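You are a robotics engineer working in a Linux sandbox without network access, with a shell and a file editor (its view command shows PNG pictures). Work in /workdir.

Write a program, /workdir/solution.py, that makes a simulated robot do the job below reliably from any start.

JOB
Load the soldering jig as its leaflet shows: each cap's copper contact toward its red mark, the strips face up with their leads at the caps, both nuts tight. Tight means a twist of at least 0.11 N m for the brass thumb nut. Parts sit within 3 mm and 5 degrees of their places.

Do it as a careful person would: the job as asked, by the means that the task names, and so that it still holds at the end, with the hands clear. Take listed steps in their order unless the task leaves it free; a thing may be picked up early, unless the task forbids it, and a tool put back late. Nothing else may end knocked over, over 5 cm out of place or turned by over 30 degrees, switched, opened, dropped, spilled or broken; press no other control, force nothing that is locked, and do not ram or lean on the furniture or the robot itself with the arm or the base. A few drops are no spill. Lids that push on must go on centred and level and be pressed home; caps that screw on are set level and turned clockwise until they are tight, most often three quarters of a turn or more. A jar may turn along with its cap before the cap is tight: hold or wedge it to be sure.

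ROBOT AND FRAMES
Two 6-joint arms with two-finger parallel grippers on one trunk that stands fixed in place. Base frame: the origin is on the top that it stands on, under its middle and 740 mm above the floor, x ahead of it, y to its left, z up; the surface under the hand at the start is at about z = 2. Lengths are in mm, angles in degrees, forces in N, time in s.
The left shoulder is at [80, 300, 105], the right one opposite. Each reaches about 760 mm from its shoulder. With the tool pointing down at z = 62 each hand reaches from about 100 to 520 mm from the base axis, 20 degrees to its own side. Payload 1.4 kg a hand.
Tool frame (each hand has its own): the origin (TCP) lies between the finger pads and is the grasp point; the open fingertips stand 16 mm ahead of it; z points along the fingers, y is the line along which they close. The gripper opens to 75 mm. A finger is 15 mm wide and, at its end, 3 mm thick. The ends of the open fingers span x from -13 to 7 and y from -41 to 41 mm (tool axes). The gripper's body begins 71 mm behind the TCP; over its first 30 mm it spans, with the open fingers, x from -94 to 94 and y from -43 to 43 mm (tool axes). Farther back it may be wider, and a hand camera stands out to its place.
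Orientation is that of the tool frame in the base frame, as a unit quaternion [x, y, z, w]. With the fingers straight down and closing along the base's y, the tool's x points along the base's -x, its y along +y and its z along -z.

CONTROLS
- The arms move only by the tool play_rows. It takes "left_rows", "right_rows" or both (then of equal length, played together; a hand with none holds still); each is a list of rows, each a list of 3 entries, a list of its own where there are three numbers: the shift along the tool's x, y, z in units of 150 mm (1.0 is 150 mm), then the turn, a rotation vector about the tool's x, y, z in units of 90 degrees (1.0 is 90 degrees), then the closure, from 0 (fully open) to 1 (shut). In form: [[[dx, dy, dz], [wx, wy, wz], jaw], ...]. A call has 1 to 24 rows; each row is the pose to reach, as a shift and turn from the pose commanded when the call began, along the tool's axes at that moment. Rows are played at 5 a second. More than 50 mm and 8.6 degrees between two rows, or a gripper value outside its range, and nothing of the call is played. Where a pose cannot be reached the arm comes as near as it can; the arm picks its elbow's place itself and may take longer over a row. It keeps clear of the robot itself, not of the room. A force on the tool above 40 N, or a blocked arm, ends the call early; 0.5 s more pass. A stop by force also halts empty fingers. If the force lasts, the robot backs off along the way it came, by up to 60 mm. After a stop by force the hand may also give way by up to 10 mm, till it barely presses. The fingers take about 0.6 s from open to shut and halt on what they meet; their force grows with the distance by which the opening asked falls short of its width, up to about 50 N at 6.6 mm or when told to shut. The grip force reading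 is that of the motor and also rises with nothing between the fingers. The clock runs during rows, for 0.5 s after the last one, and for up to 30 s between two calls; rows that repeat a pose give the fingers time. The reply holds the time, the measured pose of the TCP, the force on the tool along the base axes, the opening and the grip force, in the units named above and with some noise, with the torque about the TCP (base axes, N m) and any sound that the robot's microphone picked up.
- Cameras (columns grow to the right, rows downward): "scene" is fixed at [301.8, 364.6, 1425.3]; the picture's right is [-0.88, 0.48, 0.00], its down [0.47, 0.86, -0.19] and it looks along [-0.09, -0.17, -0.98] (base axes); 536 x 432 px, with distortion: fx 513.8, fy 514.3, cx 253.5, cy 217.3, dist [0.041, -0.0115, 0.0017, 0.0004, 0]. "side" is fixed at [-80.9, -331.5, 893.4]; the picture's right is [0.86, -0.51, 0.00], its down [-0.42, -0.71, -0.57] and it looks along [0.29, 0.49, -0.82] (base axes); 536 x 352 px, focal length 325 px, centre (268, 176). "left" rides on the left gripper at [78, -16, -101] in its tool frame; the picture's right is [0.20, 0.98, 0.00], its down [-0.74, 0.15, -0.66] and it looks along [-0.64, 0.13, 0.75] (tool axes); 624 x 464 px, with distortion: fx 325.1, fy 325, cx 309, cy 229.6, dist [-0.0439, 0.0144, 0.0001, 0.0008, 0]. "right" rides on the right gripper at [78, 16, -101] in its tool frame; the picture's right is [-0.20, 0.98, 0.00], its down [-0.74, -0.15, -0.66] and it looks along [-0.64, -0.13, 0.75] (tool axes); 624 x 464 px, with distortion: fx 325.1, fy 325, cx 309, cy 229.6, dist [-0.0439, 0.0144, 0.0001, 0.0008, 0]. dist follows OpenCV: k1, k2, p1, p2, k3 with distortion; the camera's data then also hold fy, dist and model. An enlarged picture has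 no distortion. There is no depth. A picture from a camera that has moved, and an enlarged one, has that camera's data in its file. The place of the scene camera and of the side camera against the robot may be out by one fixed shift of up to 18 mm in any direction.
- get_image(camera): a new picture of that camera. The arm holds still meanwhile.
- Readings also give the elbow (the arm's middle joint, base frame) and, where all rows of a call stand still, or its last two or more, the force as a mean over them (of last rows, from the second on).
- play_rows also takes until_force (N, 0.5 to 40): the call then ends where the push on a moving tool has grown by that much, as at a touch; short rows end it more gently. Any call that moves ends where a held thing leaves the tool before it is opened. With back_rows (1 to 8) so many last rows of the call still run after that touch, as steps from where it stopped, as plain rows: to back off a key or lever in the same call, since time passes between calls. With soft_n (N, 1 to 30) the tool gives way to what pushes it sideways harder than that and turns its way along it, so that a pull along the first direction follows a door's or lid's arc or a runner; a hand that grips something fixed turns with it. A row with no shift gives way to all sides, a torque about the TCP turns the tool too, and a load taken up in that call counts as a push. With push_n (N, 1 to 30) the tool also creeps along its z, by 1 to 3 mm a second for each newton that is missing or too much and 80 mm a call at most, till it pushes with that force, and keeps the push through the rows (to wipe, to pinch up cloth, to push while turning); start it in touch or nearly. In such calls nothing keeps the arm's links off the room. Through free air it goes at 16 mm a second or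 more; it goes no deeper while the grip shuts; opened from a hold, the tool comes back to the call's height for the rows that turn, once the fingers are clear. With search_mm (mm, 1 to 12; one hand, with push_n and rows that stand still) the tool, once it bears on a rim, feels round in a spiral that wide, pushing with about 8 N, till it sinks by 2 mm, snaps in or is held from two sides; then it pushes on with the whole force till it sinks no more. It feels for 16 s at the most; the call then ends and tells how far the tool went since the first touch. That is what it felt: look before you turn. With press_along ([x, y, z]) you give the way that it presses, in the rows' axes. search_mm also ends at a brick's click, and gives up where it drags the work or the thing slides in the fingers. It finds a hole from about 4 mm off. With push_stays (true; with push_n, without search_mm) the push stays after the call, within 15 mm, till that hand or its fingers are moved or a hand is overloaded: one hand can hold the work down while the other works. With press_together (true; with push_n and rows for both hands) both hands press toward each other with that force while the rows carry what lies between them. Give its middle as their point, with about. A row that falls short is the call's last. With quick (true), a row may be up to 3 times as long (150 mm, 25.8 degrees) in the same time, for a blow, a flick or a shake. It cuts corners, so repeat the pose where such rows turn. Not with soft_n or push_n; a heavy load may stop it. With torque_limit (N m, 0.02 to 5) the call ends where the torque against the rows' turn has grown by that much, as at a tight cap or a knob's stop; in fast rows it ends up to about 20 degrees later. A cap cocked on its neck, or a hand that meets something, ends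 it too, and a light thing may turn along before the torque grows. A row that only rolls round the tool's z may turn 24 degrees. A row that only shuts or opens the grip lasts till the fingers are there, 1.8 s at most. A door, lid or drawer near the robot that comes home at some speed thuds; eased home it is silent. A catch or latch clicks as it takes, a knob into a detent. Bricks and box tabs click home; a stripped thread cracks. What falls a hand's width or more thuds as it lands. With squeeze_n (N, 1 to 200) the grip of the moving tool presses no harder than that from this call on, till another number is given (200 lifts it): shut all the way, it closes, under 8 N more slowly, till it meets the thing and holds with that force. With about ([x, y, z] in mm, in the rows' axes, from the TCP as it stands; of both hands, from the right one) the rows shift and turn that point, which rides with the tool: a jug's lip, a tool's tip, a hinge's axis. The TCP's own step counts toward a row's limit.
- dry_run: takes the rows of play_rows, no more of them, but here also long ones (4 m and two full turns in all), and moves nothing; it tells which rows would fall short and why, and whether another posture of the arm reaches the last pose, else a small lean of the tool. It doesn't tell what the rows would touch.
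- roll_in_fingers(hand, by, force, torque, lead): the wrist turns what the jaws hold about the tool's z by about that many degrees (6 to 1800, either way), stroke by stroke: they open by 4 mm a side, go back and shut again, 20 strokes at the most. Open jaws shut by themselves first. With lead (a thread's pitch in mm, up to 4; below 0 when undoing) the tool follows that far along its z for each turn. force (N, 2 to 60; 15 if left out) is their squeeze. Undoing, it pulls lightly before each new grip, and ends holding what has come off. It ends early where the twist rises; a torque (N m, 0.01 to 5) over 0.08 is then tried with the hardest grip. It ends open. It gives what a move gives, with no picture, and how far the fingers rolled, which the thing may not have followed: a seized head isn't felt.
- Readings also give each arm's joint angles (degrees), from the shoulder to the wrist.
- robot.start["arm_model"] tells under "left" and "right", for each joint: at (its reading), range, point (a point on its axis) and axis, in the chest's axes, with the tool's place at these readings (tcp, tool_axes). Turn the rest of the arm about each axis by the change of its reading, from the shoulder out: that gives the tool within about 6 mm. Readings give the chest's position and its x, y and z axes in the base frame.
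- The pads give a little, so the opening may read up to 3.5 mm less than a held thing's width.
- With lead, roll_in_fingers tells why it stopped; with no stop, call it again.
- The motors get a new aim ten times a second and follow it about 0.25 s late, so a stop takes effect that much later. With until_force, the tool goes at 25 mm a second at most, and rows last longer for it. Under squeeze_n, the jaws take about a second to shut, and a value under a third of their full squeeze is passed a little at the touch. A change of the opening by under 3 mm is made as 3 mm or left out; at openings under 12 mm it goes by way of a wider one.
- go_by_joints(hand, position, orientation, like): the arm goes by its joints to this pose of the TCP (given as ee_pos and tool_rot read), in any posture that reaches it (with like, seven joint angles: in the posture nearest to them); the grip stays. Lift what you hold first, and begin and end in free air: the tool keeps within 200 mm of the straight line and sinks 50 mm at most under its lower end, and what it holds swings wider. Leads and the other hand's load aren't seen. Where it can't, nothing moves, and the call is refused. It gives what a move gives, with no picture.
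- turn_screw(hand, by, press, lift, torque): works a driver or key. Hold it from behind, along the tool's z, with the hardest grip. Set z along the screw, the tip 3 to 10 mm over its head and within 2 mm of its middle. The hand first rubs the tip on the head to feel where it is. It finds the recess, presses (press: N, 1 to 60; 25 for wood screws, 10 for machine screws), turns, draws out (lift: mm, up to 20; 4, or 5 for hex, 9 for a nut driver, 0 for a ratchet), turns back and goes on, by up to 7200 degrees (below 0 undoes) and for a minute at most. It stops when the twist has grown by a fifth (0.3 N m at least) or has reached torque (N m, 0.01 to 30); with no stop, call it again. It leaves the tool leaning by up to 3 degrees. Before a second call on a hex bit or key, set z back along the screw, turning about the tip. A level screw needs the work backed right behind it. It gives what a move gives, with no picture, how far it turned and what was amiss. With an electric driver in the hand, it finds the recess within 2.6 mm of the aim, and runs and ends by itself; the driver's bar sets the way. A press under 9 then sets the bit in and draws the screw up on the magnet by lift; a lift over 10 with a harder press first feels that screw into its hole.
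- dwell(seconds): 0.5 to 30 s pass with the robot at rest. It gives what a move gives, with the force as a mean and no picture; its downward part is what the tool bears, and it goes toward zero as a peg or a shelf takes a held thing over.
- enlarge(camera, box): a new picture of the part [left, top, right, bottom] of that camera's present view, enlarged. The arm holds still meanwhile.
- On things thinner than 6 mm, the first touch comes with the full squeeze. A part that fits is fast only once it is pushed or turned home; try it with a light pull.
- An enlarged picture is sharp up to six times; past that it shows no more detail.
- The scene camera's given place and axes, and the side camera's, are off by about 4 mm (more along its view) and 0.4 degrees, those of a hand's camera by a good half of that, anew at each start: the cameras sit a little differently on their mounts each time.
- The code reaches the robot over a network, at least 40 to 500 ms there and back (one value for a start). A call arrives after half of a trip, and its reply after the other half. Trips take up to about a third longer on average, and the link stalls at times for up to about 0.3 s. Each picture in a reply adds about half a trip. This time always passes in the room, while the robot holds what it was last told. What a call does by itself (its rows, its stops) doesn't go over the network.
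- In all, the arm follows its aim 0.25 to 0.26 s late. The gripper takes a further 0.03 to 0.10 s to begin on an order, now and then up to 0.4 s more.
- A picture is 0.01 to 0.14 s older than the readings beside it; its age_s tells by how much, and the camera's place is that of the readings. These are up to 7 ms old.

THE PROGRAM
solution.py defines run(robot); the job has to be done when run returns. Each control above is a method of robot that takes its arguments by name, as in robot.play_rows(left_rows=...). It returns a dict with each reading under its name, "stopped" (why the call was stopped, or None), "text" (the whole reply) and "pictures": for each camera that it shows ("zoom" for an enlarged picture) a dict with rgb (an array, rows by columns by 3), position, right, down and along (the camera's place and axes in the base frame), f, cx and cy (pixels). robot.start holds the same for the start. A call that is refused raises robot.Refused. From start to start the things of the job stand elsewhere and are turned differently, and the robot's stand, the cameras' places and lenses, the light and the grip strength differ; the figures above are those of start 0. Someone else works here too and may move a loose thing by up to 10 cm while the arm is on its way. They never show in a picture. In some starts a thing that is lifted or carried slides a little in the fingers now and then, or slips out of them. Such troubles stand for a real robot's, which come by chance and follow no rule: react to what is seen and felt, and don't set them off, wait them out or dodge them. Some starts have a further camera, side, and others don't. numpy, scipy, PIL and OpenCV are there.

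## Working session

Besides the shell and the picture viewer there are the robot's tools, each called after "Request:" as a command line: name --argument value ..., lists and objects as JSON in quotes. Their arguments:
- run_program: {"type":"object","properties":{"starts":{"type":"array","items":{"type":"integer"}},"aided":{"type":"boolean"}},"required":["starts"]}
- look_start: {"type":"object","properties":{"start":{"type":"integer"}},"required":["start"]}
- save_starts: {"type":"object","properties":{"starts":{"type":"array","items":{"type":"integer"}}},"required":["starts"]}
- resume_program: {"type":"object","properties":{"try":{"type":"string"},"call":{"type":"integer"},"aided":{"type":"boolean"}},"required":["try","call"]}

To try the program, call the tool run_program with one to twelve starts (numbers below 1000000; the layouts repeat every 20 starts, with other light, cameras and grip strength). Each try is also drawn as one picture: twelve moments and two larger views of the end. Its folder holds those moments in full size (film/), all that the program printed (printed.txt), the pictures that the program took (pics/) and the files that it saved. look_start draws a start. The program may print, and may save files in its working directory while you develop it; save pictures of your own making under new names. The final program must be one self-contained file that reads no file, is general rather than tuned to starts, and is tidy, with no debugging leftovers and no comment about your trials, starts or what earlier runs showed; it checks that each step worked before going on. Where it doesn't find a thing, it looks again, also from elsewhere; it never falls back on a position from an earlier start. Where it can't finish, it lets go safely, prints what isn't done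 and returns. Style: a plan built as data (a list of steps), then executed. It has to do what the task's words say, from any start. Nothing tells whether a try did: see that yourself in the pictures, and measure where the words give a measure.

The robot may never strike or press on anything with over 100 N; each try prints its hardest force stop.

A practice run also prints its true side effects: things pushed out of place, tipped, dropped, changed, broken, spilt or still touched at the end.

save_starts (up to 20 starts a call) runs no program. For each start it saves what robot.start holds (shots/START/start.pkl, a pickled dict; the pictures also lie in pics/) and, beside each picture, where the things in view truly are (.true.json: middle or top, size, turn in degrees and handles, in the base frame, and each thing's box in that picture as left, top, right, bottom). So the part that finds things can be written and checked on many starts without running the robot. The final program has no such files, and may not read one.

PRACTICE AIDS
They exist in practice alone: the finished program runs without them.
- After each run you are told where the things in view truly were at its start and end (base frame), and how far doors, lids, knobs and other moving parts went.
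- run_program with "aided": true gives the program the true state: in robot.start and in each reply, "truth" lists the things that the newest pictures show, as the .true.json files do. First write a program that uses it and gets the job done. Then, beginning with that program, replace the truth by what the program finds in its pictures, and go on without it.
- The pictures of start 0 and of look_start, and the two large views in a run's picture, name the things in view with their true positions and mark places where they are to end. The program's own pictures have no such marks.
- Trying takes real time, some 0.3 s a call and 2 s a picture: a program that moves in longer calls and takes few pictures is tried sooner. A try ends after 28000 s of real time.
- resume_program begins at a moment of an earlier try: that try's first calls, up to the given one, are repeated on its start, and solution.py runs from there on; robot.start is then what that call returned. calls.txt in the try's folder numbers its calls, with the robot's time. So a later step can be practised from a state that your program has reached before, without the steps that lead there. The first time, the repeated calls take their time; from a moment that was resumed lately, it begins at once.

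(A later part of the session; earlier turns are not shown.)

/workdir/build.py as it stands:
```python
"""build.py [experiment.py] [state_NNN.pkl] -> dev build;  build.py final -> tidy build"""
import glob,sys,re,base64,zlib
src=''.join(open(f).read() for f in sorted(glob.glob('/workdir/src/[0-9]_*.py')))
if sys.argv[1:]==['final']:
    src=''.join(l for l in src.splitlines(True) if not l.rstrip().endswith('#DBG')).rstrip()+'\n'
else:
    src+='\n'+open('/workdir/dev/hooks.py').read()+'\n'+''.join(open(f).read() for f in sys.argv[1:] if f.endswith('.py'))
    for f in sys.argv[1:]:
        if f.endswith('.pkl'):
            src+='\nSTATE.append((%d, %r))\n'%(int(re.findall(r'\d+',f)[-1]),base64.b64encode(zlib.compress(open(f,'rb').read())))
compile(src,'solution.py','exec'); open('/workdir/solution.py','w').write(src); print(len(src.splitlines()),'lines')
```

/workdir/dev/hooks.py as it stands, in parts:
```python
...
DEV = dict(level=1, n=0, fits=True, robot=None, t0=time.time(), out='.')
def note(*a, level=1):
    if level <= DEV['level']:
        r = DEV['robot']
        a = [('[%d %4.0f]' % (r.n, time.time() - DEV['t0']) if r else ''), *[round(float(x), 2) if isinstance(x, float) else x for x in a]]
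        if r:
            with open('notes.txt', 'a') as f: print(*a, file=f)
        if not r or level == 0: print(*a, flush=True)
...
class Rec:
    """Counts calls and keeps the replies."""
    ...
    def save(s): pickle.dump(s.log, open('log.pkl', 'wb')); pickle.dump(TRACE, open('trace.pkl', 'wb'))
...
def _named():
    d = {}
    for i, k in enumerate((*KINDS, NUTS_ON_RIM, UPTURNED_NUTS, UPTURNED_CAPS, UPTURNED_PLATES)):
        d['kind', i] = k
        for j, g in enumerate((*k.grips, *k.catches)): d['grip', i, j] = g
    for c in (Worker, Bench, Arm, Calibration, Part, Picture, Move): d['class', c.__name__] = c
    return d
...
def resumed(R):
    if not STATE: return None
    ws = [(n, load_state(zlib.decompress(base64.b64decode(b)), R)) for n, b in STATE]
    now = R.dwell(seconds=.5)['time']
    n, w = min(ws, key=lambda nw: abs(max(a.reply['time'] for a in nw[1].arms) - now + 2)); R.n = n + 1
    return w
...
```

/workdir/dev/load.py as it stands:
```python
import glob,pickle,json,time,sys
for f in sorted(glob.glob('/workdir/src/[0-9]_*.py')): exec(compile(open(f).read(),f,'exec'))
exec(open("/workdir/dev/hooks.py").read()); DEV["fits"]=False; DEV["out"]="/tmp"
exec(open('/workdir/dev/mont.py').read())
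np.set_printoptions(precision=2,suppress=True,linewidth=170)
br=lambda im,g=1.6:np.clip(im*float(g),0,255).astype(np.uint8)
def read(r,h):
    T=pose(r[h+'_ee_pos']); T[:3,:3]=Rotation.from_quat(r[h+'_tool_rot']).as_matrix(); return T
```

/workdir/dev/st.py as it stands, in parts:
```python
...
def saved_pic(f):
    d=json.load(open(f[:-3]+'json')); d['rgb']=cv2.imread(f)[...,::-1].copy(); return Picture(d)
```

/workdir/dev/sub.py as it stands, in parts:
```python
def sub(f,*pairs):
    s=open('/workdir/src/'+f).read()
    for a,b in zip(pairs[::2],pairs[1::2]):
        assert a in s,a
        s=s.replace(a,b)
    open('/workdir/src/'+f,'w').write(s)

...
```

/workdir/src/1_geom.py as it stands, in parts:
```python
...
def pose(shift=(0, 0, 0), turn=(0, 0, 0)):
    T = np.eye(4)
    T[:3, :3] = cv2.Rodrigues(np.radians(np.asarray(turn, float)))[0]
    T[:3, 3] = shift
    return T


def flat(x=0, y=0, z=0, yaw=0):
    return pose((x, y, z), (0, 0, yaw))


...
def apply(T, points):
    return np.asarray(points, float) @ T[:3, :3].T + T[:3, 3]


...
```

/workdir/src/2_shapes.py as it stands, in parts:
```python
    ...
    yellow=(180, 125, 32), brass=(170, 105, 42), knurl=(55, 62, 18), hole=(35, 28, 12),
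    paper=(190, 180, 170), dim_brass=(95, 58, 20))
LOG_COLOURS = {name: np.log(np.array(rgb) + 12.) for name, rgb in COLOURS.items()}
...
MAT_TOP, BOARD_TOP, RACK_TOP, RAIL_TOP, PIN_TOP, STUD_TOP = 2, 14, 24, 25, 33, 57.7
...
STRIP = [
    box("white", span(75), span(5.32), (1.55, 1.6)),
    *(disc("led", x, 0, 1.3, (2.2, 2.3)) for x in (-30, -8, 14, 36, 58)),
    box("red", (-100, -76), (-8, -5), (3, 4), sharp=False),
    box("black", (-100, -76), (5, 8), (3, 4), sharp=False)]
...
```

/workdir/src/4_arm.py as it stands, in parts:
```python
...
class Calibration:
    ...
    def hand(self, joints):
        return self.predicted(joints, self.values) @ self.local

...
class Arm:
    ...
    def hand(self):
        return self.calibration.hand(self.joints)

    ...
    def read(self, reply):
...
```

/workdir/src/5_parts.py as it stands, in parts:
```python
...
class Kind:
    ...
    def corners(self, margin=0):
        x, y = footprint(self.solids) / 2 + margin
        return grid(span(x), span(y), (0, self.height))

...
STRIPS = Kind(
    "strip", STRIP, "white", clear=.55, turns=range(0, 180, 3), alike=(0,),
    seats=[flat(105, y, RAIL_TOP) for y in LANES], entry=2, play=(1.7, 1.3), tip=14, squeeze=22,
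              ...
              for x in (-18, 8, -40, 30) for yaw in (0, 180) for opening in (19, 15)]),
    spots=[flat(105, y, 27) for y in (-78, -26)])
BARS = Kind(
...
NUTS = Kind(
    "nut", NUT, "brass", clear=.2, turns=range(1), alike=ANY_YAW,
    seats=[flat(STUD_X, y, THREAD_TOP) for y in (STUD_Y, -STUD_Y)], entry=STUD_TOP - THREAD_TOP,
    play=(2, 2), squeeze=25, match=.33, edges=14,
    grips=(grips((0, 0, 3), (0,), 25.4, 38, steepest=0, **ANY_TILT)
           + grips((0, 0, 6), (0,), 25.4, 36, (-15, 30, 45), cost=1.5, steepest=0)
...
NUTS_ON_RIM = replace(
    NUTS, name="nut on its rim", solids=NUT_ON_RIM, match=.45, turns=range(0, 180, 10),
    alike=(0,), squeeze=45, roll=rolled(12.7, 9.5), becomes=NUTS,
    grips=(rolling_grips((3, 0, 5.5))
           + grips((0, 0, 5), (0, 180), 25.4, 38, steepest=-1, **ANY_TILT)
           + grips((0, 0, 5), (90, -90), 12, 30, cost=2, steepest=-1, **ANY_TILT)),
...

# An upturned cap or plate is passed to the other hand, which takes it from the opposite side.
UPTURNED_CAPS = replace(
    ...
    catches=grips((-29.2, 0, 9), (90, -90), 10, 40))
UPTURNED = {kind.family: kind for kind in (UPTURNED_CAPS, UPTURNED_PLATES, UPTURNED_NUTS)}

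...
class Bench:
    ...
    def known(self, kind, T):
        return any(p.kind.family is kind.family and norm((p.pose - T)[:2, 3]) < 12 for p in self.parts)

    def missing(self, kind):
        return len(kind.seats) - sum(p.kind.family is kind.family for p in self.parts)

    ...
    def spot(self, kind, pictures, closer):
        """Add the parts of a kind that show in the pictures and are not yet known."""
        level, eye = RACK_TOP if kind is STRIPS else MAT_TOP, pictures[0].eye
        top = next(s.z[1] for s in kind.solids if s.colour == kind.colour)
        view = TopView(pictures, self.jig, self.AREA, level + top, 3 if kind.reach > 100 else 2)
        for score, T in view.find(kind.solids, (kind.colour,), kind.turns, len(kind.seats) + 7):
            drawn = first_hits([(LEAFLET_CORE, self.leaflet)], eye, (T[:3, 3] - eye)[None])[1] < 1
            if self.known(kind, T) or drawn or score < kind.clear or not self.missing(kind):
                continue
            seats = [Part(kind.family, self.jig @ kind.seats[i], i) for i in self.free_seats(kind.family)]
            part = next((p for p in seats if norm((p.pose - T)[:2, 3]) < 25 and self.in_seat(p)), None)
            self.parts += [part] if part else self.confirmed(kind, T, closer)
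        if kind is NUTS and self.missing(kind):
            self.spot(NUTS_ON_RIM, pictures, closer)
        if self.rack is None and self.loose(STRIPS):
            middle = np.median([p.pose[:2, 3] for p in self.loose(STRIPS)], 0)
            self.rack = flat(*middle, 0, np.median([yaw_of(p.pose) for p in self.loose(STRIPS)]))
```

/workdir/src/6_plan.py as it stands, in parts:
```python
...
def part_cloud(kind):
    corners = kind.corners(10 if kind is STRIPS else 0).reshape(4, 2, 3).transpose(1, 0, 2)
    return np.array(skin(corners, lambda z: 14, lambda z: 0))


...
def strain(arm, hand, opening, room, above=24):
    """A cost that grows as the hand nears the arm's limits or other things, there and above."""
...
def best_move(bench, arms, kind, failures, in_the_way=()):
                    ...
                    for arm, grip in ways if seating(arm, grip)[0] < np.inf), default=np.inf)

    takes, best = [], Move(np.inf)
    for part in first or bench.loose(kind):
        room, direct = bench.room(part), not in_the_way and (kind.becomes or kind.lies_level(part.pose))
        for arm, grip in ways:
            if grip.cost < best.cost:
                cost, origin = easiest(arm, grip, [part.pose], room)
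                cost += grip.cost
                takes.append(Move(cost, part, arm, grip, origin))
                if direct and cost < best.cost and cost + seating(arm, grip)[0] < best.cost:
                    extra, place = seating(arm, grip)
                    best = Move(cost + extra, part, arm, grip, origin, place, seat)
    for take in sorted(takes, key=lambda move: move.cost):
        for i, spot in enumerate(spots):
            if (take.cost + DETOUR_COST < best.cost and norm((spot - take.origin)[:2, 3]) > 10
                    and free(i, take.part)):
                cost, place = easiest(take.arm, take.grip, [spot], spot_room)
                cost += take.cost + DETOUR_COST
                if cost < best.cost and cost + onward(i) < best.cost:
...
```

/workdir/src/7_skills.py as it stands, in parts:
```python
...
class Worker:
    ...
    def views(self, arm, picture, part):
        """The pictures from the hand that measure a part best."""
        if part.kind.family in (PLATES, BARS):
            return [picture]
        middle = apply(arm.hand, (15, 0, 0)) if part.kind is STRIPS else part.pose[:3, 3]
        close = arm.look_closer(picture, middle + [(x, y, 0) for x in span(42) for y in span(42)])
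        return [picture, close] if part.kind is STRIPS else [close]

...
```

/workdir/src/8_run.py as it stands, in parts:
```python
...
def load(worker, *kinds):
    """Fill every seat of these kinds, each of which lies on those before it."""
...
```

```bash
cd /workdir; grep -v "settle\|route\|learnt\|inspected\|brass\|collar\|spotted nut\|jig seen" runs/047_start76/notes.txt | cut -c1-210 | head -110
```

```text
[345  438]     looked strip [ 0.94 -0.92  0.23] [-0.   -0.28  0.37] 0.96 197
[348  441]     looked strip [-0.06  0.43 -0.09] [-0.11 -0.35  0.07] 0.98 602
[351  445]     at grasp [1.72 0.08 1.77] [-0.32  0.16  0.14] [ 2.37 -6.57  0.9 ]
[352  446]     gripped 9.5 26.5 [-0.66 -3.1  -0.82] [ 0.76 -0.31 -0.25]
[359  457] dropped [ 150 -178   60    0] [([392.0, -82.0, 5.0], 179.0, 0), ([309.0, -195.0, 27.0], 180.0, 0), ([309.0, -226.0, 27.0], 180.0, 0), ([309.0, -257.0, 27.0], 180.0, 0), ([309.0, -288.0, 27.0], 180.0,
[365  465]     looked strip [-1.14 -1.07  1.65] [-0.11  0.24  0.27] 0.9 176
[368  468]     looked strip [ 0.28 -0.82 -0.55] [-0.03  0.14 -0.12] 0.9 401
[371  472]     at grasp [0.18 0.6  0.24] [-0.07  0.12  0.03] [-0.42 -0.14  1.22]
[372  473]     gripped 9.8 26.0 [0.27 0.39 0.73] [-0.07  0.12  0.15]
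[379  484] dropped [  90 -135   60   -8] [([392.0, -82.0, 5.0], 179.0, 0), ([309.0, -195.0, 27.0], 180.0, 0), ([333.0, -39.0, 23.0], 161.0, 173), ([309.0, -257.0, 27.0], 180.0, 0), ([309.0, -288.0, 27.0], 180.0
[385  492]     looked strip [-1.33 -2.25  1.54] [-0.12  0.31  0.23] 0.92 180
[388  495]     looked strip [ 0.13 -0.37 -0.37] [-0.06  0.28 -0.06] 0.92 407
[391  498]     at grasp [-0.69  0.14  0.67] [ 0.04  0.18 -0.2 ] [-0.05 -0.08  1.19]
[392  500]     gripped 9.8 24.7 [-0.84  0.35  1.45] [ 0.04  0.07 -0.21]
[399  511] dropped [  85 -205   55    0] [([392.0, -82.0, 5.0], 179.0, 0), ([309.0, -195.0, 27.0], 180.0, 0), ([333.0, -39.0, 23.0], 161.0, 173), ([309.0, -257.0, 27.0], 180.0, 0), ([327.0, -114.0, 19.0], -179.
[400  511] == checkpoint 400 dropped
[411  521]   spotted pressure bar 0.84 181 [ 107.85 -207.47    1.82] 84.6 0.0 [([363.0, -117.0, 9.0], -5.0, 0, [2.0, 16.0])]
[412  522]   spotted strip 0.94 218 [  85.46 -204.12   15.99] 0.16 0.0 [([327.0, -114.0, 19.0], -179.0, 0, [16.0, 22.0])]
[413  523]   spotted strip 0.93 211 [ 150.22 -172.1     2.06] -1.06 0.0 [([392.0, -82.0, 5.0], 179.0, 0, [2.0, 8.0])]
[414  524]   spotted strip 0.96 222 [  67.81 -346.86   24.12] -0.56 0.0 [([309.0, -257.0, 27.0], 180.0, 0, [24.0, 30.0])]
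[415  525]   spotted strip 0.94 218 [  67.85 -284.77   24.13] -0.51 0.0 [([309.0, -195.0, 27.0], 180.0, 0, [24.0, 30.0])]
[415  526] move strip 0 left 2.66 [  85.46 -204.12   15.99] 0.0 to [105. 104.  25.] 10.4 [-0.26  0.  ]
[421  535]     looked strip [ 0.56 -0.54  0.36] [ 0.04 -0.13  0.25] 0.99 194
[424  538]     looked strip [ 0.25  0.42 -0.61] [-0.11 -0.18 -0.  ] 0.99 484
[428  543]     at grasp [ 1.72 -0.12  0.07] [-0.13  0.04  0.24] [ 1.86 -3.57  0.52]
[429  545]     gripped 13.8 18.6 [ 1.12 -0.91  0.14] [ 0.28 -0.06  0.65]
[429  545] TROUBLE strip the fingers do not hold the strip
[433  552] == checkpoint 433 strip
[444  561]   spotted pressure bar 0.83 175 [ 108.51 -205.63    1.75] 87.94 0.0 [([364.0, -115.0, 9.0], -2.0, 0, [2.0, 16.0])]
[445  562]   spotted strip 0.93 213 [  86.09 -203.48   15.91] 3.72 0.0 [([328.0, -115.0, 19.0], -176.0, 0, [16.0, 22.0])]
[446  563]   spotted strip 0.96 222 [  67.82 -346.86   24.12] -0.56 0.0 [([309.0, -257.0, 27.0], 180.0, 0, [24.0, 30.0])]
[447  564]   spotted strip 0.94 218 [  67.86 -284.76   24.15] -0.51 0.0 [([309.0, -195.0, 27.0], 180.0, 0, [24.0, 30.0])]
[448  565]   spotted strip 0.93 211 [ 150.22 -172.11    2.02] -1.06 0.0 [([392.0, -82.0, 5.0], 179.0, 0, [2.0, 8.0])]
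[448  566] move strip 0 left 5.56 [  86.09 -203.48   15.91] 0.0 to [105. 104.  25.] 10.4 [-0.26  0.  ]
[454  575]     looked strip [ 1.59 -1.08  2.08] [ 0.02 -0.33  0.32] 0.96 193
[457  578]     looked strip [ 0.62  0.56 -1.26] [-0.09 -0.18  0.02] 0.99 532
[460  582]     at grasp [-0.72  2.76 -4.46] [-0.31  0.1  -0.03] [-2.05  2.69  3.48]
[462  585]     gripped 13.8 20.4 [ 2.02 -2.3   4.45] [0.4  0.36 0.2 ]
[462  585] TROUBLE strip the fingers do not hold the strip
[466  593] == checkpoint 466 strip
[477  602]   spotted pressure bar 0.82 167 [ 109.46 -204.41    1.83] 93.65 0.0 [([365.0, -114.0, 9.0], 4.0, 0, [2.0, 16.0])]
[478  604]   spotted strip 0.94 210 [  86.71 -207.06   15.81] 12.29 0.0 [([329.0, -120.0, 19.0], -167.0, 0, [16.0, 22.0])]
[479  605]   spotted strip 0.96 222 [  67.82 -346.86   24.12] -0.56 0.0 [([309.0, -257.0, 27.0], 180.0, 0, [24.0, 30.0])]
[480  606]   spotted strip 0.94 218 [  67.86 -284.76   24.14] -0.51 0.0 [([309.0, -195.0, 27.0], 180.0, 0, [24.0, 30.0])]
[481  607]   spotted strip 0.93 211 [ 150.23 -172.1     2.07] -1.06 0.0 [([392.0, -82.0, 5.0], 179.0, 0, [2.0, 8.0])]
[481  608] move strip None right 7.89 [  67.82 -346.86   24.12] 0.0 to [105. -78.  27.] 10.4 [0. 0.]
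[486  615]     looked strip [-0.94 -1.55  1.49] [-0.11  0.32  0.22] 0.91 181
[489  618]     looked strip [ 0.39 -0.21 -0.67] [-0.03  0.13 -0.01] 0.91 411
[493  623]     at grasp [-1.05  1.18  0.39] [ 0.02 -0.19 -0.17] [ 0.03 -0.5   1.09]
[494  624]     gripped 9.8 25.0 [-0.87  1.1   0.47] [-0.09 -0.19 -0.17]
[499  636]       down 1.5 1.42 [-2.17 -1.68 -0.23]
[500  638]       down 3.0 0.38 [3.67 3.34 2.76]
[501  639]       down 4.5 1.47 [4.1  3.57 4.17]
[502  641]       down 6.0 2.51 [3.83 3.39 7.03]
[504  643] == checkpoint 504 strip
[504  643] move strip 0 left 0.0 [105. -78.  27.] 0.0 to [105. 104.  25.] 10.4 [0. 0.]
[512  656]     looked strip [1.81 0.11 1.44] [ 0.03 -0.14  0.07] 1.0 196
[515  659]     looked strip [ 0.59  1.28 -0.43] [-0.04 -0.21  0.06] 1.0 448
[518  662]     at grasp [-0.12  0.02 -0.24] [-0.11 -0.13  0.05] [-0.38  0.31  1.45]
[519  664]     gripped 9.8 27.4 [-0.03 -0.07 -0.04] [-0.11 -0.13  0.16]
[524  672]     held [ 1.44  0.06 -0.5 ] [0.18 0.12 0.33] 0.98 216
[529  683]       down 1.2 -0.04 [0.24 0.61 3.97]
[530  684]       down 2.4 0.92 [ 3.14 -0.43  9.14]
[530  684]     rim [-0.32 -0.64  2.22] [ 0.06  0.11 -0.19] [ 3.14 -0.43  9.14]
[533  696]     entered [0.01 1.   0.  ] 14 [ 0.5   1.69 -1.71] [ 0.29  0.01 -0.08] [-1.08  0.28  1.7 ] [([346.0, 194.0, 28.0], 180.0, 0, [25.0, 31.0])]
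[535  698] == checkpoint 535 strip
[535  698] move strip 1 right 5.53 [  67.86 -284.76   24.14] 0.0 to [105.  52.  25.] 10.4 [-0.5  0. ]
[542  709]     looked strip [-1.79 -0.49  2.43] [-0.13  0.15  0.02] 0.82 160
[545  712]     looked strip [ 0.64 -0.04 -1.26] [-0.09 -0.15  0.19] 0.88 513
[548  716]     at grasp [0.56 0.2  0.87] [0.12 0.24 0.15] [-0.49  0.11  1.35]
[549  717]     gripped 9.5 27.9 [ 0.83 -0.24  1.18] [0.26 0.14 0.23]
[554  726]     held [-0.52  0.4   0.71] [ 0.36 -0.4   0.3 ] 0.88 175
[557  732]       down 1.2 1.03 [2.04 5.23 3.76]
[558  734]       down 2.4 1.91 [2.2  5.29 4.86]
[559  735]       down 3.6 3.01 [2.52 4.94 5.65]
[560  736]       down 4.8 3.85 [1.32 3.65 6.86]
[560  736]     rim [-0.4   0.24  2.61] [ 0.42 -0.35  0.09] [1.32 3.65 6.86]
[565  753]     entered [-0.01 -1.   -0.  ] 14 [ 0.61 -0.32 -1.19] [-0.08  0.01 -0.06] [-2.23 -5.29  0.99] [([346.0, 142.0, 29.0], 180.0, 1, [25.0, 34.0])]
[567  755] == checkpoint 567 strip
[567  755] move strip 2 right 6.96 [  86.71 -207.06   15.81] 0.0 to [105.   0.  25.] 10.4 [-0.5  0. ]
[570  759]     looked strip [-1.75  0.2   2.11] [-0.12  0.21 -0.11] 0.84 172
[573  762]     looked strip [ 0.92  0.05 -0.85] [-0.16 -0.05  0.09] 0.91 543
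[576  766]     at grasp [ 0.97 -0.24  1.03] [ 0.11 -0.09 -0.18] [ 0.38 -0.42  1.68]
[577  767]     gripped 13.5 19.4 [ 0.01 -0.99  2.05] [ 0.52 -0.16  0.91]
[577  767] TROUBLE strip the fingers do not hold the strip
[581  774] == checkpoint 581 strip
[594  788]   spotted pressure bar 0.78 156 [ 110.76 -204.13    1.86] 99.53 0.0 [([366.0, -114.0, 9.0], 10.0, 0, [2.0, 16.0])]
[595  790]   spotted strip 0.93 209 [  88.34 -208.8    15.86] 17.56 0.0 [([331.0, -123.0, 19.0], -162.0, 0, [16.0, 22.0])]
[596  792]   spotted strip 0.93 211 [ 148.68 -171.37    2.08] 0.19 0.0 [([390.0, -82.0, 5.0], -179.0, 0, [2.0, 8.0])]
[596  793] move strip 2 left 10.39 [  88.34 -208.8    15.86] 0.0 to [105.   0.  25.] 10.4 [-0.26  0.  ]
[602  802]     looked strip [ 0.06 -1.53  2.01] [ 0.06 -0.04  0.14] 0.98 183
[605  805]     looked strip [ 0.57 -0.36 -0.95] [-0.11  0.07  0.11] 0.99 500
[612  815]     at grasp [-0.03 -0.47  1.93] [ 0.03  0.12 -0.17] [ 2.72 -4.78  0.43]
[613  817]     gripped 14.0 19.2 [ 0.24  1.11 -0.61] [-0.07 -0.01  0.67]
[613  817] TROUBLE strip the fingers do not hold the strip
[617  825] == checkpoint 617 strip
[630  837]   spotted pressure bar 0.75 150 [ 110.44 -202.19    1.82] 103.81 0.0 [([365.0, -112.0, 9.0], 14.0, 0, [2.0, 16.0])]
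[631  839]   spotted strip 0.93 206 [  87.61 -207.42   15.8 ] 18.94 0.0 [([330.0, -122.0, 19.0], -161.0, 0, [16.0, 22.0])]
[631  840] move strip 2 right 4.1 [  87.61 -207.42   15.8 ] 0.0 to [105.   0.  25.] 10.4 [-0.26  0.  ]
[637  848]     looked strip [-1.49  0.62  2.  ] [-0.11  0.29 -0.07] 0.84 167
[640  851]     looked strip [ 0.29  0.59 -0.71] [-0.04 -0.01  0.25] 0.86 438
[643  854]     at grasp [ 0.12 -0.41  1.27] [0.02 0.15 0.05] [-0.15 -0.07  1.38]
[644  856]     gripped 14.2 19.3 [ 0.04 -0.02  1.63] [-0.08  0.11  1.1 ]
[644  856] TROUBLE strip the fingers do not hold the strip
[648  862] == checkpoint 648 strip
[661  875]   spotted pressure bar 0.78 156 [ 110.46 -202.19    1.8 ] 103.82 0.0 [([365.0, -112.0, 9.0], 14.0, 0, [2.0, 16.0])]
[662  877]   spotted strip 0.94 209 [  87.6  -207.28   15.82] 19.02 0.0 [([330.0, -122.0, 19.0], -161.0, 0, [16.0, 22.0])]
[662  878] move strip 2 left 8.32 [  87.6  -207.28   15.82] 0.0 to [105.   0.  25.] 10.4 [-0.26  0.  ]
[668  888]     looked strip [ 1.31 -1.33  1.01] [ 0.05 -0.06  0.3 ] 0.97 196
[671  890]     looked strip [0.53 0.22 0.89] [-0.07 -0.07  0.04] 0.98 446
```

```bash
cd /workdir; grep -v "settle\|route\|learnt\|inspected\|brass\|collar\|spotted nut\|jig seen\|spotted pressure\|checkpoint" runs/047_start76/notes.txt | awk -F'[][ ]+' '$2>=925' | cut -c1-170 | head -120
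```

```text
[925 1208]     looked strip [-0.5   0.09 -0.68] [-0.04 -0.29  0.05] 0.98 519
[928 1211]     at grasp [ 0.17 -0.57  1.05] [-0.1   0.02 -0.15] [ 2.99 -5.27  0.53]
[929 1213]     gripped 13.8 18.9 [-0.78 -2.15 -1.95] [ 0.42 -0.12  0.01]
[929 1213] TROUBLE strip the fingers do not hold the strip
[947 1233]   spotted strip 0.66 147 [  88.59 -208.38   16.01] 17.44 0.0 [([331.0, -123.0, 20.0], -162.0, 8, [14.0, 25.0])]
[947 1234] move strip None right 17.27 [  88.59 -208.38   16.01] 0.0 to [105. -78.  27.] 10.4 [0. 0.]
[953 1242]     looked strip [-0.82 -0.54  1.41] [-0.06 -0.13  0.05] 0.85 159
[956 1244]     looked strip [ 1.91 -0.2  -2.1 ] [ 0.15 -0.69  0.04] 0.89 327
[959 1248]     at grasp [0.43 0.42 0.15] [-0.19  0.32  0.09] [0.81 0.89 3.76]
[960 1250]       down 0.8 0.35 [2.54 1.28 6.99]
[961 1252]     gripped 9.5 27.7 [0.19 1.64 0.64] [-0.62  0.13  0.18]
[965 1260]       down 1.5 0.65 [-0.62 -0.72  0.49]
[966 1262]       down 3.0 -0.71 [0.87 0.91 0.84]
[967 1263]       down 4.5 -1.25 [2.58 2.48 3.34]
[968 1264]       down 6.0 -0.05 [1.24 1.01 4.76]
[969 1265]       down 7.5 1.35 [3.26 2.2  8.36]
[971 1267] move strip 2 left 0.0 [105. -78.  27.] 0.0 to [105.   0.  25.] 10.4 [0. 0.]
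[979 1280]     looked strip [ 0.6  -0.58  1.6 ] [ 0.03 -0.15 -0.38] 1.0 200
[982 1282]     looked strip [ 0.47  0.33 -0.37] [-0.02 -0.13 -0.05] 1.0 447
[985 1286]     at grasp [-0.02 -0.27 -0.34] [ 0.11 -0.24 -0.07] [-0.16  0.28  1.75]
[986 1287]     gripped 9.8 26.7 [ 0.16 -0.65  0.26] [ 0.11 -0.24  0.05]
[991 1295]     held [ 1.43  0.06 -0.24] [0.12 0.3  0.  ] 0.97 211
[993 1298]       down 1.2 0.15 [-0.17  0.34  1.19]
[994 1299]       down 2.4 0.95 [0.05 0.45 5.33]
[994 1299]     rim [0.22 0.14 2.03] [0.1  0.03 0.08] [0.05 0.45 5.33]
[998 1313]     entered [0.01 1.   0.  ] 14 [ 0.35  0.85 -1.39] [ 0.32 -0.1  -0.04] [ 2.85 -1.78  6.52] [([346.0, 90.0, 28.0], 180.0, 0, [25.0, 31.0])]
[1025 1344]   spotted strip 0.43 128 [401.84 191.54   2.01] 173.74 0.0 [([346.0, 194.0, 28.0], 180.0, 0, [25.0, 31.0])]
[1029 1350]   spotted strip 0.8 127 [132.99  52.25  25.77] 179.96 0.08 [([346.0, 142.0, 28.0], -180.0, 0, [25.0, 31.0])]
[1030 1351]   spotted strip 0.57 97 [126.71 103.59  26.28] -178.84 0.91 [([346.0, 194.0, 28.0], 180.0, 0, [25.0, 31.0])]
[1056 1382]   spotted strip 0.63 107 [393.73 179.45   2.13] 171.86 0.0 [([346.0, 194.0, 28.0], 180.0, 0, [25.0, 31.0])]
[1084 1414]   spotted strip 0.5 64 [127.02  51.45  26.71] -177.38 3.64 [([346.0, 142.0, 28.0], -180.0, 0, [25.0, 31.0])]
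[1085 1415]   spotted strip 0.54 66 [120.37 102.21  26.94] -178.08 5.19 [([346.0, 194.0, 28.0], 180.0, 0, [25.0, 31.0])]
[1086 1416]   spotted strip 0.71 148 [149.06  -0.5   26.38] -0.24 0.0 [([346.0, 90.0, 28.0], 180.0, 0, [25.0, 31.0])]
[1086 1416] move strip 3 left 0.0 [149.06  -0.5   26.38] 0.0 to [105. -52.  25.] 10.4 [0. 0.]
[1089 1419]     looked strip [ 0.27  1.05 -0.03] [-0.01 -0.04  0.04] 0.7 138
[1092 1421]     looked strip [2.01 0.25 0.02] [   0.04   -0.   -179.96] 0.53 149
[1093 1422] TROUBLE strip a pose is out of the left arm's reach
[1123 1457]   spotted strip 0.5 105 [132.95  51.49  26.59] 179.7 0.0 [([346.0, 142.0, 28.0], -180.0, 0, [25.0, 31.0])]
[1124 1457]   spotted strip 0.49 76 [148.24 102.1   28.17] -0.7 0.0 [([346.0, 194.0, 28.0], 180.0, 0, [25.0, 31.0])]
[1125 1459]   spotted strip 0.86 136 [133.18   0.23  25.66] 179.81 0.18 [([346.0, 90.0, 28.0], 180.0, 0, [25.0, 31.0])]
[1154 1493]   spotted strip 0.76 120 [133.11  52.19  26.28] 179.76 0.82 [([346.0, 142.0, 28.0], -180.0, 0, [25.0, 31.0])]
[1155 1495]   spotted strip 0.44 68 [139.81 102.69  27.5 ] -0.23 0.0 [([346.0, 194.0, 28.0], 180.0, 0, [25.0, 31.0])]
[1156 1496]   spotted strip 0.84 129 [133.54   0.06  26.03] 179.99 0.07 [([346.0, 90.0, 28.0], 180.0, 0, [25.0, 31.0])]
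[1186 1530]   spotted strip 0.84 159 [133.03  52.27  25.79] 179.79 0.21 [([346.0, 142.0, 28.0], -180.0, 0, [25.0, 31.0])]
[1187 1531]   spotted strip 0.58 76 [119.24 103.1   26.57] 179.67 0.28 [([346.0, 194.0, 28.0], 180.0, 0, [25.0, 31.0])]
[1216 1564]   spotted strip 0.58 88 [127.12  51.27  26.74] -178.97 1.35 [([346.0, 142.0, 28.0], -180.0, 0, [25.0, 31.0])]
[1217 1565]   spotted strip 0.52 71 [126.84 103.11  26.61] -178.6 1.25 [([346.0, 194.0, 28.0], 180.0, 0, [25.0, 31.0])]
[1218 1566]   spotted strip 0.69 142 [149.53  -0.4   26.23] -0.28 0.0 [([346.0, 90.0, 28.0], 180.0, 0, [25.0, 31.0])]
[1218 1566] move strip 3 left 3.16 [149.53  -0.4   26.23] 0.0 to [105. -52.  25.] 10.4 [0. 0.]
[1221 1569]     looked strip [-0.2   0.72  0.15] [ 0.   -0.03  0.04] 0.66 124
[1224 1572]     looked strip [ 0.19 -0.04 -0.93] [-0.04 -0.15 -0.06] 0.77 322
[1227 1575]     at grasp [ 0.68 -0.22 -3.22] [-0.01  0.14  0.09] [ 3.22 -1.06 11.83]
[1227 1575] TROUBLE strip the fingers met something beside the strip
[1254 1606]   spotted strip 0.43 127 [401.82 192.13   2.04] 173.93 0.0 [([346.0, 194.0, 28.0], 180.0, 0, [25.0, 31.0])]
[1258 1611]   spotted strip 0.49 59 [126.99  51.39  27.24] -176.93 4.2 [([346.0, 142.0, 28.0], -180.0, 0, [25.0, 31.0])]
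[1259 1612]   spotted strip 0.49 78 [148.38 102.49  27.98] -0.67 0.0 [([346.0, 194.0, 28.0], 180.0, 0, [25.0, 31.0])]
[1260 1613]   spotted strip 0.66 122 [149.2   -0.32  26.64] -0.4 0.0 [([346.0, 90.0, 28.0], 180.0, 0, [25.0, 31.0])]
[1260 1613] move strip 3 right 6.64 [149.2   -0.32  26.64] 0.0 to [105. -52.  25.] 10.4 [-0.5  0. ]
[1268 1625]     looked strip [0. 0. 0.] [ 0.  0. -0.] 0.0 0
[1268 1625] TROUBLE strip the strip is not where it was
[1298 1658]   spotted strip 0.8 149 [133.15  52.28  26.03] 179.69 0.34 [([346.0, 142.0, 28.0], -180.0, 0, [25.0, 31.0])]
[1299 1659]   spotted strip 0.47 64 [126.74 103.93  26.29] -179.04 1.38 [([346.0, 194.0, 28.0], 180.0, 0, [25.0, 31.0])]
[1300 1660]   spotted strip 0.83 137 [133.48   0.12  25.73] 179.87 0.13 [([346.0, 90.0, 28.0], 180.0, 0, [25.0, 31.0])]
[1330 1694]   spotted strip 0.86 183 [132.77  52.05  25.58] 179.88 0.08 [([346.0, 142.0, 28.0], -180.0, 0, [25.0, 31.0])]
[1331 1695]   spotted strip 0.81 163 [132.41 103.67  25.81] 179.8 0.15 [([346.0, 194.0, 28.0], 180.0, 0, [25.0, 31.0])]
[1361 1730]   spotted strip 0.51 70 [127.16  51.67  26.75] -179.25 2.25 [([346.0, 142.0, 28.0], -180.0, 0, [25.0, 31.0])]
[1362 1731]   spotted strip 0.43 67 [139.98 102.59  27.76] -0.67 0.0 [([346.0, 194.0, 28.0], 180.0, 0, [25.0, 31.0])]
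[1363 1732]   spotted strip 0.69 141 [149.5   -0.04  26.16] -0.3 0.0 [([346.0, 90.0, 28.0], 180.0, 0, [25.0, 31.0])]
[1363 1732] move strip 3 left 5.99 [149.5   -0.04  26.16] 0.0 to [105. -52.  25.] 10.4 [0. 0.]
[1366 1735]     looked strip [-0.3   0.77  0.28] [-0.   -0.06  0.12] 0.58 84
[1369 1738]     looked strip [ 1.08 -0.33  0.02] [ -0.23  -0.01 179.97] 0.61 212
[1370 1739] TROUBLE strip a pose is out of the left arm's reach
[1397 1770]   spotted strip 0.41 126 [409.89 190.35   2.24] 173.58 0.0 [([346.0, 194.0, 28.0], 180.0, 0, [25.0, 31.0])]
[1401 1776]   spotted strip 0.81 155 [133.02  51.99  25.87] 179.83 0.16 [([346.0, 142.0, 28.0], -180.0, 0, [25.0, 31.0])]
[1402 1777]   spotted strip 0.66 105 [119.76 103.    26.51] -179.92 0.14 [([346.0, 194.0, 28.0], 180.0, 0, [25.0, 31.0])]
[1431 1814]   spotted strip 0.48 100 [133.04  51.33  26.57] 179.68 0.0 [([346.0, 142.0, 28.0], -180.0, 0, [25.0, 31.0])]
[1432 1815]   spotted strip 0.49 76 [148.24 101.87  28.23] -0.7 0.0 [([346.0, 194.0, 28.0], 180.0, 0, [25.0, 31.0])]
[1433 1817]   spotted strip 0.62 116 [148.55  -1.74  28.48] 0.02 0.0 [([346.0, 90.0, 28.0], 180.0, 0, [25.0, 31.0])]
[1433 1817] move strip 3 right 6.5 [148.55  -1.74  28.48] 0.0 to [105. -52.  25.] 10.4 [-0.5  0. ]
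[1441 1829]     looked strip [-0.  0.  0.] [ 0.  0. -0.] 0.0 0
[1441 1829] TROUBLE strip the strip is not where it was
[1468 1862]   spotted strip 0.43 127 [401.82 192.17   2.04] 173.85 0.0 [([346.0, 194.0, 28.0], 180.0, 0, [25.0, 31.0])]
[1472 1869]   spotted strip 0.5 66 [126.89  51.12  27.15] -177.34 3.36 [([346.0, 142.0, 28.0], -180.0, 0, [25.0, 31.0])]
[1473 1870]   spotted strip 0.66 107 [132.49 102.29  27.3 ] 178.3 3.68 [([346.0, 194.0, 28.0], 180.0, 0, [25.0, 31.0])]
[1474 1872]   spotted strip 0.86 148 [132.94  -0.58  26.28] 179.78 0.14 [([346.0, 90.0, 28.0], 180.0, 0, [25.0, 31.0])]
[1503 1911]   spotted strip 0.84 160 [132.9   52.28  25.51] 179.83 0.13 [([346.0, 142.0, 28.0], -180.0, 0, [25.0, 31.0])]
[1504 1912]   spotted strip 0.51 89 [143.19 102.28  27.23] -0.33 0.0 [([346.0, 194.0, 28.0], 180.0, 0, [25.0, 31.0])]
[1505 1914]   spotted strip 0.61 100 [133.26  -0.84  26.11] 179.63 0.0 [([346.0, 90.0, 28.0], 180.0, 0, [25.0, 31.0])]
[1532 1948]   spotted strip 0.43 127 [407.89 190.39   2.34] 173.63 0.0 [([346.0, 194.0, 28.0], 180.0, 0, [25.0, 31.0])]
[1536 1953]   spotted strip 0.81 127 [132.97  52.59  25.73] 179.78 0.29 [([346.0, 142.0, 28.0], -180.0, 0, [25.0, 31.0])]
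[1537 1955]   spotted strip 0.47 72 [143.4  102.4   27.56] -0.25 0.0 [([346.0, 194.0, 28.0], 180.0, 0, [25.0, 31.0])]
[1538 1956]   spotted strip 0.83 145 [133.25  -0.16  26.2 ] 179.81 0.0 [([346.0, 90.0, 28.0], 180.0, 0, [25.0, 31.0])]
[1568 1994]   spotted strip 0.58 99 [127.    51.05  26.88] -179.1 1.2 [([346.0, 142.0, 28.0], -180.0, 0, [25.0, 31.0])]
[1569 1995]   spotted strip 0.51 74 [126.86 103.12  26.56] -179.15 0.73 [([346.0, 194.0, 28.0], 180.0, 0, [25.0, 31.0])]
[1570 1996]   spotted strip 0.68 143 [149.42  -0.38  25.94] -0.28 0.0 [([346.0, 90.0, 28.0], 180.0, 0, [25.0, 31.0])]
[1570 1996] move strip 3 left 9.04 [149.42  -0.38  25.94] 0.0 to [105. -52.  25.] 10.4 [0. 0.]
[1573 1999]     looked strip [0.48 0.16 0.25] [ 0.   -0.04 -0.03] 0.64 121
[1576 2003]     looked strip [-1.06 -0.55 -0.62] [-0.03  0.01 -0.12] 0.64 193
[1579 2007]     at grasp [ 0.59 -0.38 -3.16] [-0.14  0.36  0.06] [ 2.63 -0.54 10.14]
[1579 2007] TROUBLE strip the fingers met something beside the strip
[1609 2044]   spotted strip 0.82 124 [133.11  52.23  25.78] 179.94 0.04 [([346.0, 142.0, 28.0], -180.0, 0, [25.0, 31.0])]
[1610 2045]   spotted strip 0.42 65 [139.98 102.32  27.77] -0.74 0.0 [([346.0, 194.0, 28.0], 180.0, 0, [25.0, 31.0])]
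[1611 2047]   spotted strip 0.7 149 [149.35  -0.05  25.64] -0.44 0.0 [([346.0, 90.0, 28.0], 180.0, 0, [25.0, 31.0])]
[1611 2047] move strip 3 left 11.38 [149.35  -0.05  25.64] 0.0 to [105. -52.  25.] 10.4 [-0.26  0.  ]
[1614 2050]     looked strip [-0.72  1.07  0.14] [ 0.   -0.03  0.3 ] 0.6 84
[1617 2053]     looked strip [-1.43 -0.12 -0.25] [  -0.23    0.05 -179.88] 0.57 179
[1618 2054] TROUBLE strip a pose is out of the left arm's reach
[1649 2093]   spotted strip 0.51 70 [126.99  51.42  27.01] -178.8 2.25 [([346.0, 142.0, 28.0], -180.0, 0, [25.0, 31.0])]
[1650 2095]   spotted strip 0.44 68 [149.84 102.24  28.15] 179.44 0.0 [([346.0, 194.0, 28.0], 180.0, 0, [25.0, 31.0])]
[1651 2096]   spotted strip 0.85 144 [133.4   -0.35  26.28] 179.84 0.0 [([346.0, 90.0, 28.0], 180.0, 0, [25.0, 31.0])]
[1680 2134]   spotted strip 0.74 153 [119.31  50.9   26.74] 179.7 0.0 [([346.0, 142.0, 28.0], -180.0, 0, [25.0, 31.0])]
[1681 2135]   spotted strip 0.69 118 [119.38 102.82  26.62] 179.66 0.22 [([346.0, 194.0, 28.0], 180.0, 0, [25.0, 31.0])]
[1706 2167]   spotted strip 0.5 127 [403.7  191.05   2.03] 173.49 0.0 [([346.0, 194.0, 28.0], 180.0, 0, [25.0, 31.0])]
[1710 2172]   spotted strip 0.76 119 [133.25  52.04  26.38] -179.95 0.1 [([346.0, 142.0, 28.0], -180.0, 0, [25.0, 31.0])]
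[1711 2174]   spotted strip 0.62 118 [126.57 103.09  27.02] 179.07 0.8 [([346.0, 194.0, 28.0], 180.0, 0, [25.0, 31.0])]
[1711 2174] Traceback (most recent call last):
  File "solution.py", line 2376, in run
    load(w, STRIPS)
    ~~~~^^^^^^^^^^^
  File "solution.py", line 2144, in load
```

```bash
cd /workdir; ls runs/047_start76/pics | head -40; cat dev/pv.py
```

```text
1000_zoom.json
1000_zoom.png
1001_zoom.json
1001_zoom.png
1002_zoom.json
1002_zoom.png
1004_zoom.json
1004_zoom.png
1005_zoom.json
1005_zoom.png
1006_zoom.json
1006_zoom.png
1007_zoom.json
1007_zoom.png
1008_zoom.json
1008_zoom.png
1009_zoom.json
1009_zoom.png
1015_right.json
1015_right.png
1017_right.json
1017_right.png
1018_zoom.json
1018_zoom.png
1041_left.json
1041_left.png
1043_left.json
1043_left.png
1044_zoom.json
1044_zoom.png
1053_left.json
1053_left.png
1054_zoom.json
1054_zoom.png
1066_zoom.json
1066_zoom.png
1067_zoom.json
1067_zoom.png
1068_zoom.json
1068_zoom.png
"""pv.py RUN lo hi [cols] [w] [cam]: montage of a try's pictures -> /tmp/a.png"""
import sys,glob,cv2,numpy as np
run,lo,hi=sys.argv[1],int(sys.argv[2]),int(sys.argv[3]); cols=int(sys.argv[4]) if len(sys.argv)>4 else 5; w=int(sys.argv[5]) if len(sys.argv)>5 else 320
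cam=sys.argv[6] if len(sys.argv)>6 else ''
fs=[f for f in sorted(glob.glob(f'/workdir/runs/{run}/pics/*{cam}.png'),key=lambda f:int(f.split('/')[-1].split('_')[0])) if lo<=int(f.split('/')[-1].split('_')[0])<=hi]
ims=[]
for f in fs:
    im=cv2.imread(f); im=np.clip(im*min(2,110/im.mean()),0,255).astype(np.uint8); im=cv2.resize(im,(w,int(w*.78)),interpolation=cv2.INTER_AREA); cv2.putText(im,f.split('/')[-1][:-4],(3,14),0,.5,(0,255,255),1); ims.append(im)
while len(ims)%cols: ims.append(ims[0]*0)
cv2.imwrite('/tmp/a.png',np.vstack([np.hstack(ims[i:i+cols]) for i in range(0,len(ims),cols)])); print(len(fs))
```

```bash
cd /workdir; ls runs/047_start76/pics | sort -n | awk -F_ '$1>=55 && $1<=75' | grep png | tr '\n' ' '; python3 dev/pv.py 047_start76 1002 1009 4 400
```

```text
7
```

View /tmp/a.png

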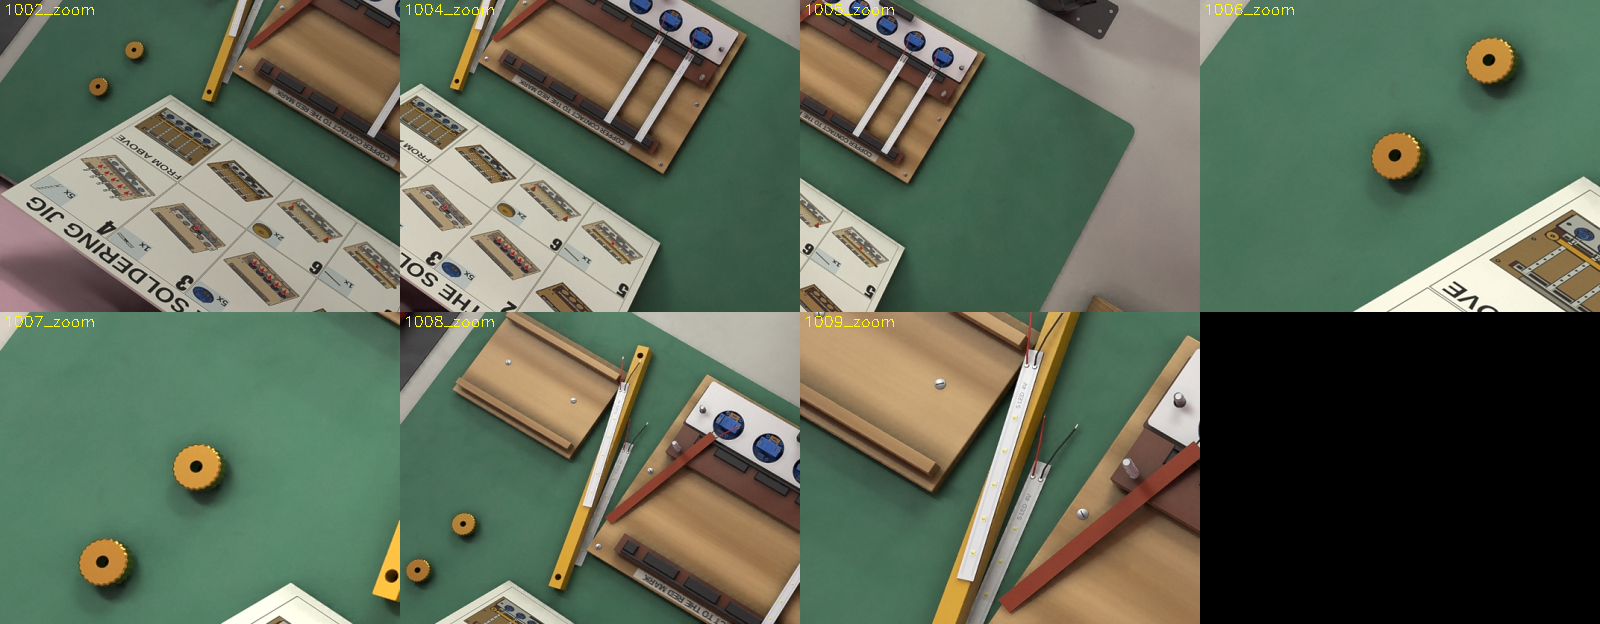

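```bash
cd /workdir; export OPENBLAS_NUM_THREADS=1; cat > /tmp/w/s1.py <<'E'
exec(open('dev/st.py').read())
p=saved_pic('runs/047_start76/pics/1009_zoom.png'); print(p.size,p.cast)
for u,v in ((.6,.86),(.75,.7),(.9,.54),(.55,.91)):
    print(np.exp(p.log[int(v*p.size[1]),int(u*p.size[0])]-p.cast)-12)
E
python3 /tmp/w/s1.py; grep -n "^73[5-9] " runs/047_start76/calls.txt; ls runs/047_start76/state_400.pkl; grep -c . runs/047_start76/calls.txt; ls runs/047_start76/pics | sort -n | head -4;  grep -n "^\(39[89]\|40[0-3]\) " runs/047_start76/calls.txt
```

```text
[536 434] [-0.07 -0.05 -0.02]
[111.36  50.25  35.04]
[109.21  50.22  36.61]
[109.6   51.68  37.39]
[111.33  50.19  34.9 ]
735:735 1472.1 s play_rows
736:736 1474.0 s play_rows
737:737 1476.8 s play_rows
738:738 1478.1 s play_rows
739:739 1480.5 s play_rows
runs/047_start76/state_400.pkl
1711
381_zoom.json
381_zoom.png
390_left.json
390_left.png
398:398 835.4 s play_rows
399:399 835.8 s get_image
400:400 836.5 s enlarge
401:401 837.1 s enlarge
402:402 837.8 s enlarge
403:403 838.5 s enlarge
```

```bash
cd /workdir; cat > /tmp/w/ed3.py <<'E'
exec(open('dev/sub.py').read())
sub('2_shapes.py','dim_brass=(95, 58, 20))','dim_brass=(95, 58, 20), backing=(110, 50, 36))',
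'''BAR = [
''','''UPTURNED_STRIP = [replace(STRIP[0], colour="backing")]
BAR = [
''')
sub('5_parts.py','"strip", STRIP, "white", clear=.55, turns=range(0, 180, 3), alike=(0,),','"strip", STRIP, "white", clear=.25, turns=range(0, 180, 3), alike=(0,), match=.65,',
'''    spots=[flat(105, y, 27) for y in (-78, -26)])''','''    spots=[*(flat(105, y, 27) for y in (-78, -26)), *(flat(x, 280, MAT_TOP, 90) for x in (20, 100))])''',
'# An upturned cap or plate is passed','# An upturned cap, plate or strip is passed',
'''UPTURNED = {kind''','''UPTURNED_STRIPS = replace(
    STRIPS, name="upturned strip", solids=UPTURNED_STRIP, colour="backing", alike=(0, 180), becomes=STRIPS,
    grips=[replace(grip, seats=True) for grip in STRIPS.grips if grip.hand[0, 3] < 0],
    catches=grips((-18, 0, -6), (0, 180), 10.4, 30, (0,)), spots=STRIPS.spots[:2])
OTHER_LOOK = {NUTS: NUTS_ON_RIM, STRIPS: UPTURNED_STRIPS}
UPTURNED = {kind''',
'''        return any(p.kind.family is kind.family and norm((p.pose - T)[:2, 3]) < 12 for p in self.parts)
''','''        """Whether a part is known to lie at T; a strip's outline also fits when slid along itself."""
        def same(off):
            if kind.family is STRIPS:
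                return (abs(off[:2, 3]) < (130, 6)).all() and abs(off[1, 0]) < .1
            return norm(off[:2, 3]) < 12

        return any(p.kind.family is kind.family and same(inv(p.pose) @ T) for p in self.parts)
''',
'''        if kind is NUTS and self.missing(kind):
            self.spot(NUTS_ON_RIM, pictures, closer)
''','''        if kind in OTHER_LOOK and self.missing(kind):
            self.spot(OTHER_LOOK[kind], pictures, closer)
''',
'level, eye = RACK_TOP if kind is STRIPS else MAT_TOP','level, eye = RACK_TOP if kind.family is STRIPS else MAT_TOP')
sub('6_plan.py','''                cost += grip.cost
''','''                cost += grip.cost
                if grip.hand[2, 3] < 0 and strain(arm, origin @ grip.hand, round(grip.width), room, 0) == np.inf:
                    continue        # the fingers would close on what lies under the part
''')
sub('6_plan.py','''                if grip.hand[2, 3] < 0 and strain(arm, origin @ grip.hand, round(grip.width), room, 0) == np.inf:
                    continue        # the fingers would close on what lies under the part
''','''                if kind.family is STRIPS and strain(arm, origin @ grip.hand, grip.width, room, 0) == np.inf:
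                    continue        # the fingers would close on what lies under the strip
''')
sub('7_skills.py','''        middle = apply(arm.hand, (15, 0, 0)) if part.kind is STRIPS else part.pose[:3, 3]
''','''        long = part.kind.family is STRIPS
        middle = apply(arm.hand, (15, 0, 0)) if long else part.pose[:3, 3]
''','return [picture, close] if part.kind is STRIPS else [close]','return [picture, close] if long else [close]')
sub('6_plan.py','kind.corners(10 if kind is STRIPS else 0)','kind.corners(10 if kind.family is STRIPS else 0)')
E
python3 /tmp/w/ed3.py; sed -i 's/UPTURNED_CAPS, UPTURNED_PLATES))/UPTURNED_CAPS, UPTURNED_PLATES, UPTURNED_STRIPS))/' dev/hooks.py
cat > dev/strips.py <<'E'
def run(robot):
    R = Rec(robot, False); DEV['level'] = 2
    try:
        w = resumed(R); b = w.bench
        DEV['aided'] = b.jig[:3, 3] - (50 * round((b.jig[0, 3] - 205.5) / 50) + 205.5, min((-10, 40, 90, 140, 190), key=lambda y: abs(y - b.jig[1, 3])), 0)
        globals()['TRIES'] = 18
        load(w, STRIPS)
        note('ALL DONE', level=0)
    except Exception: note(traceback.format_exc(), level=0)
    finally: R.save()
E
python3 build.py dev/strips.py runs/047_start76/state_400.pkl
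```

```text
2384 lines
```

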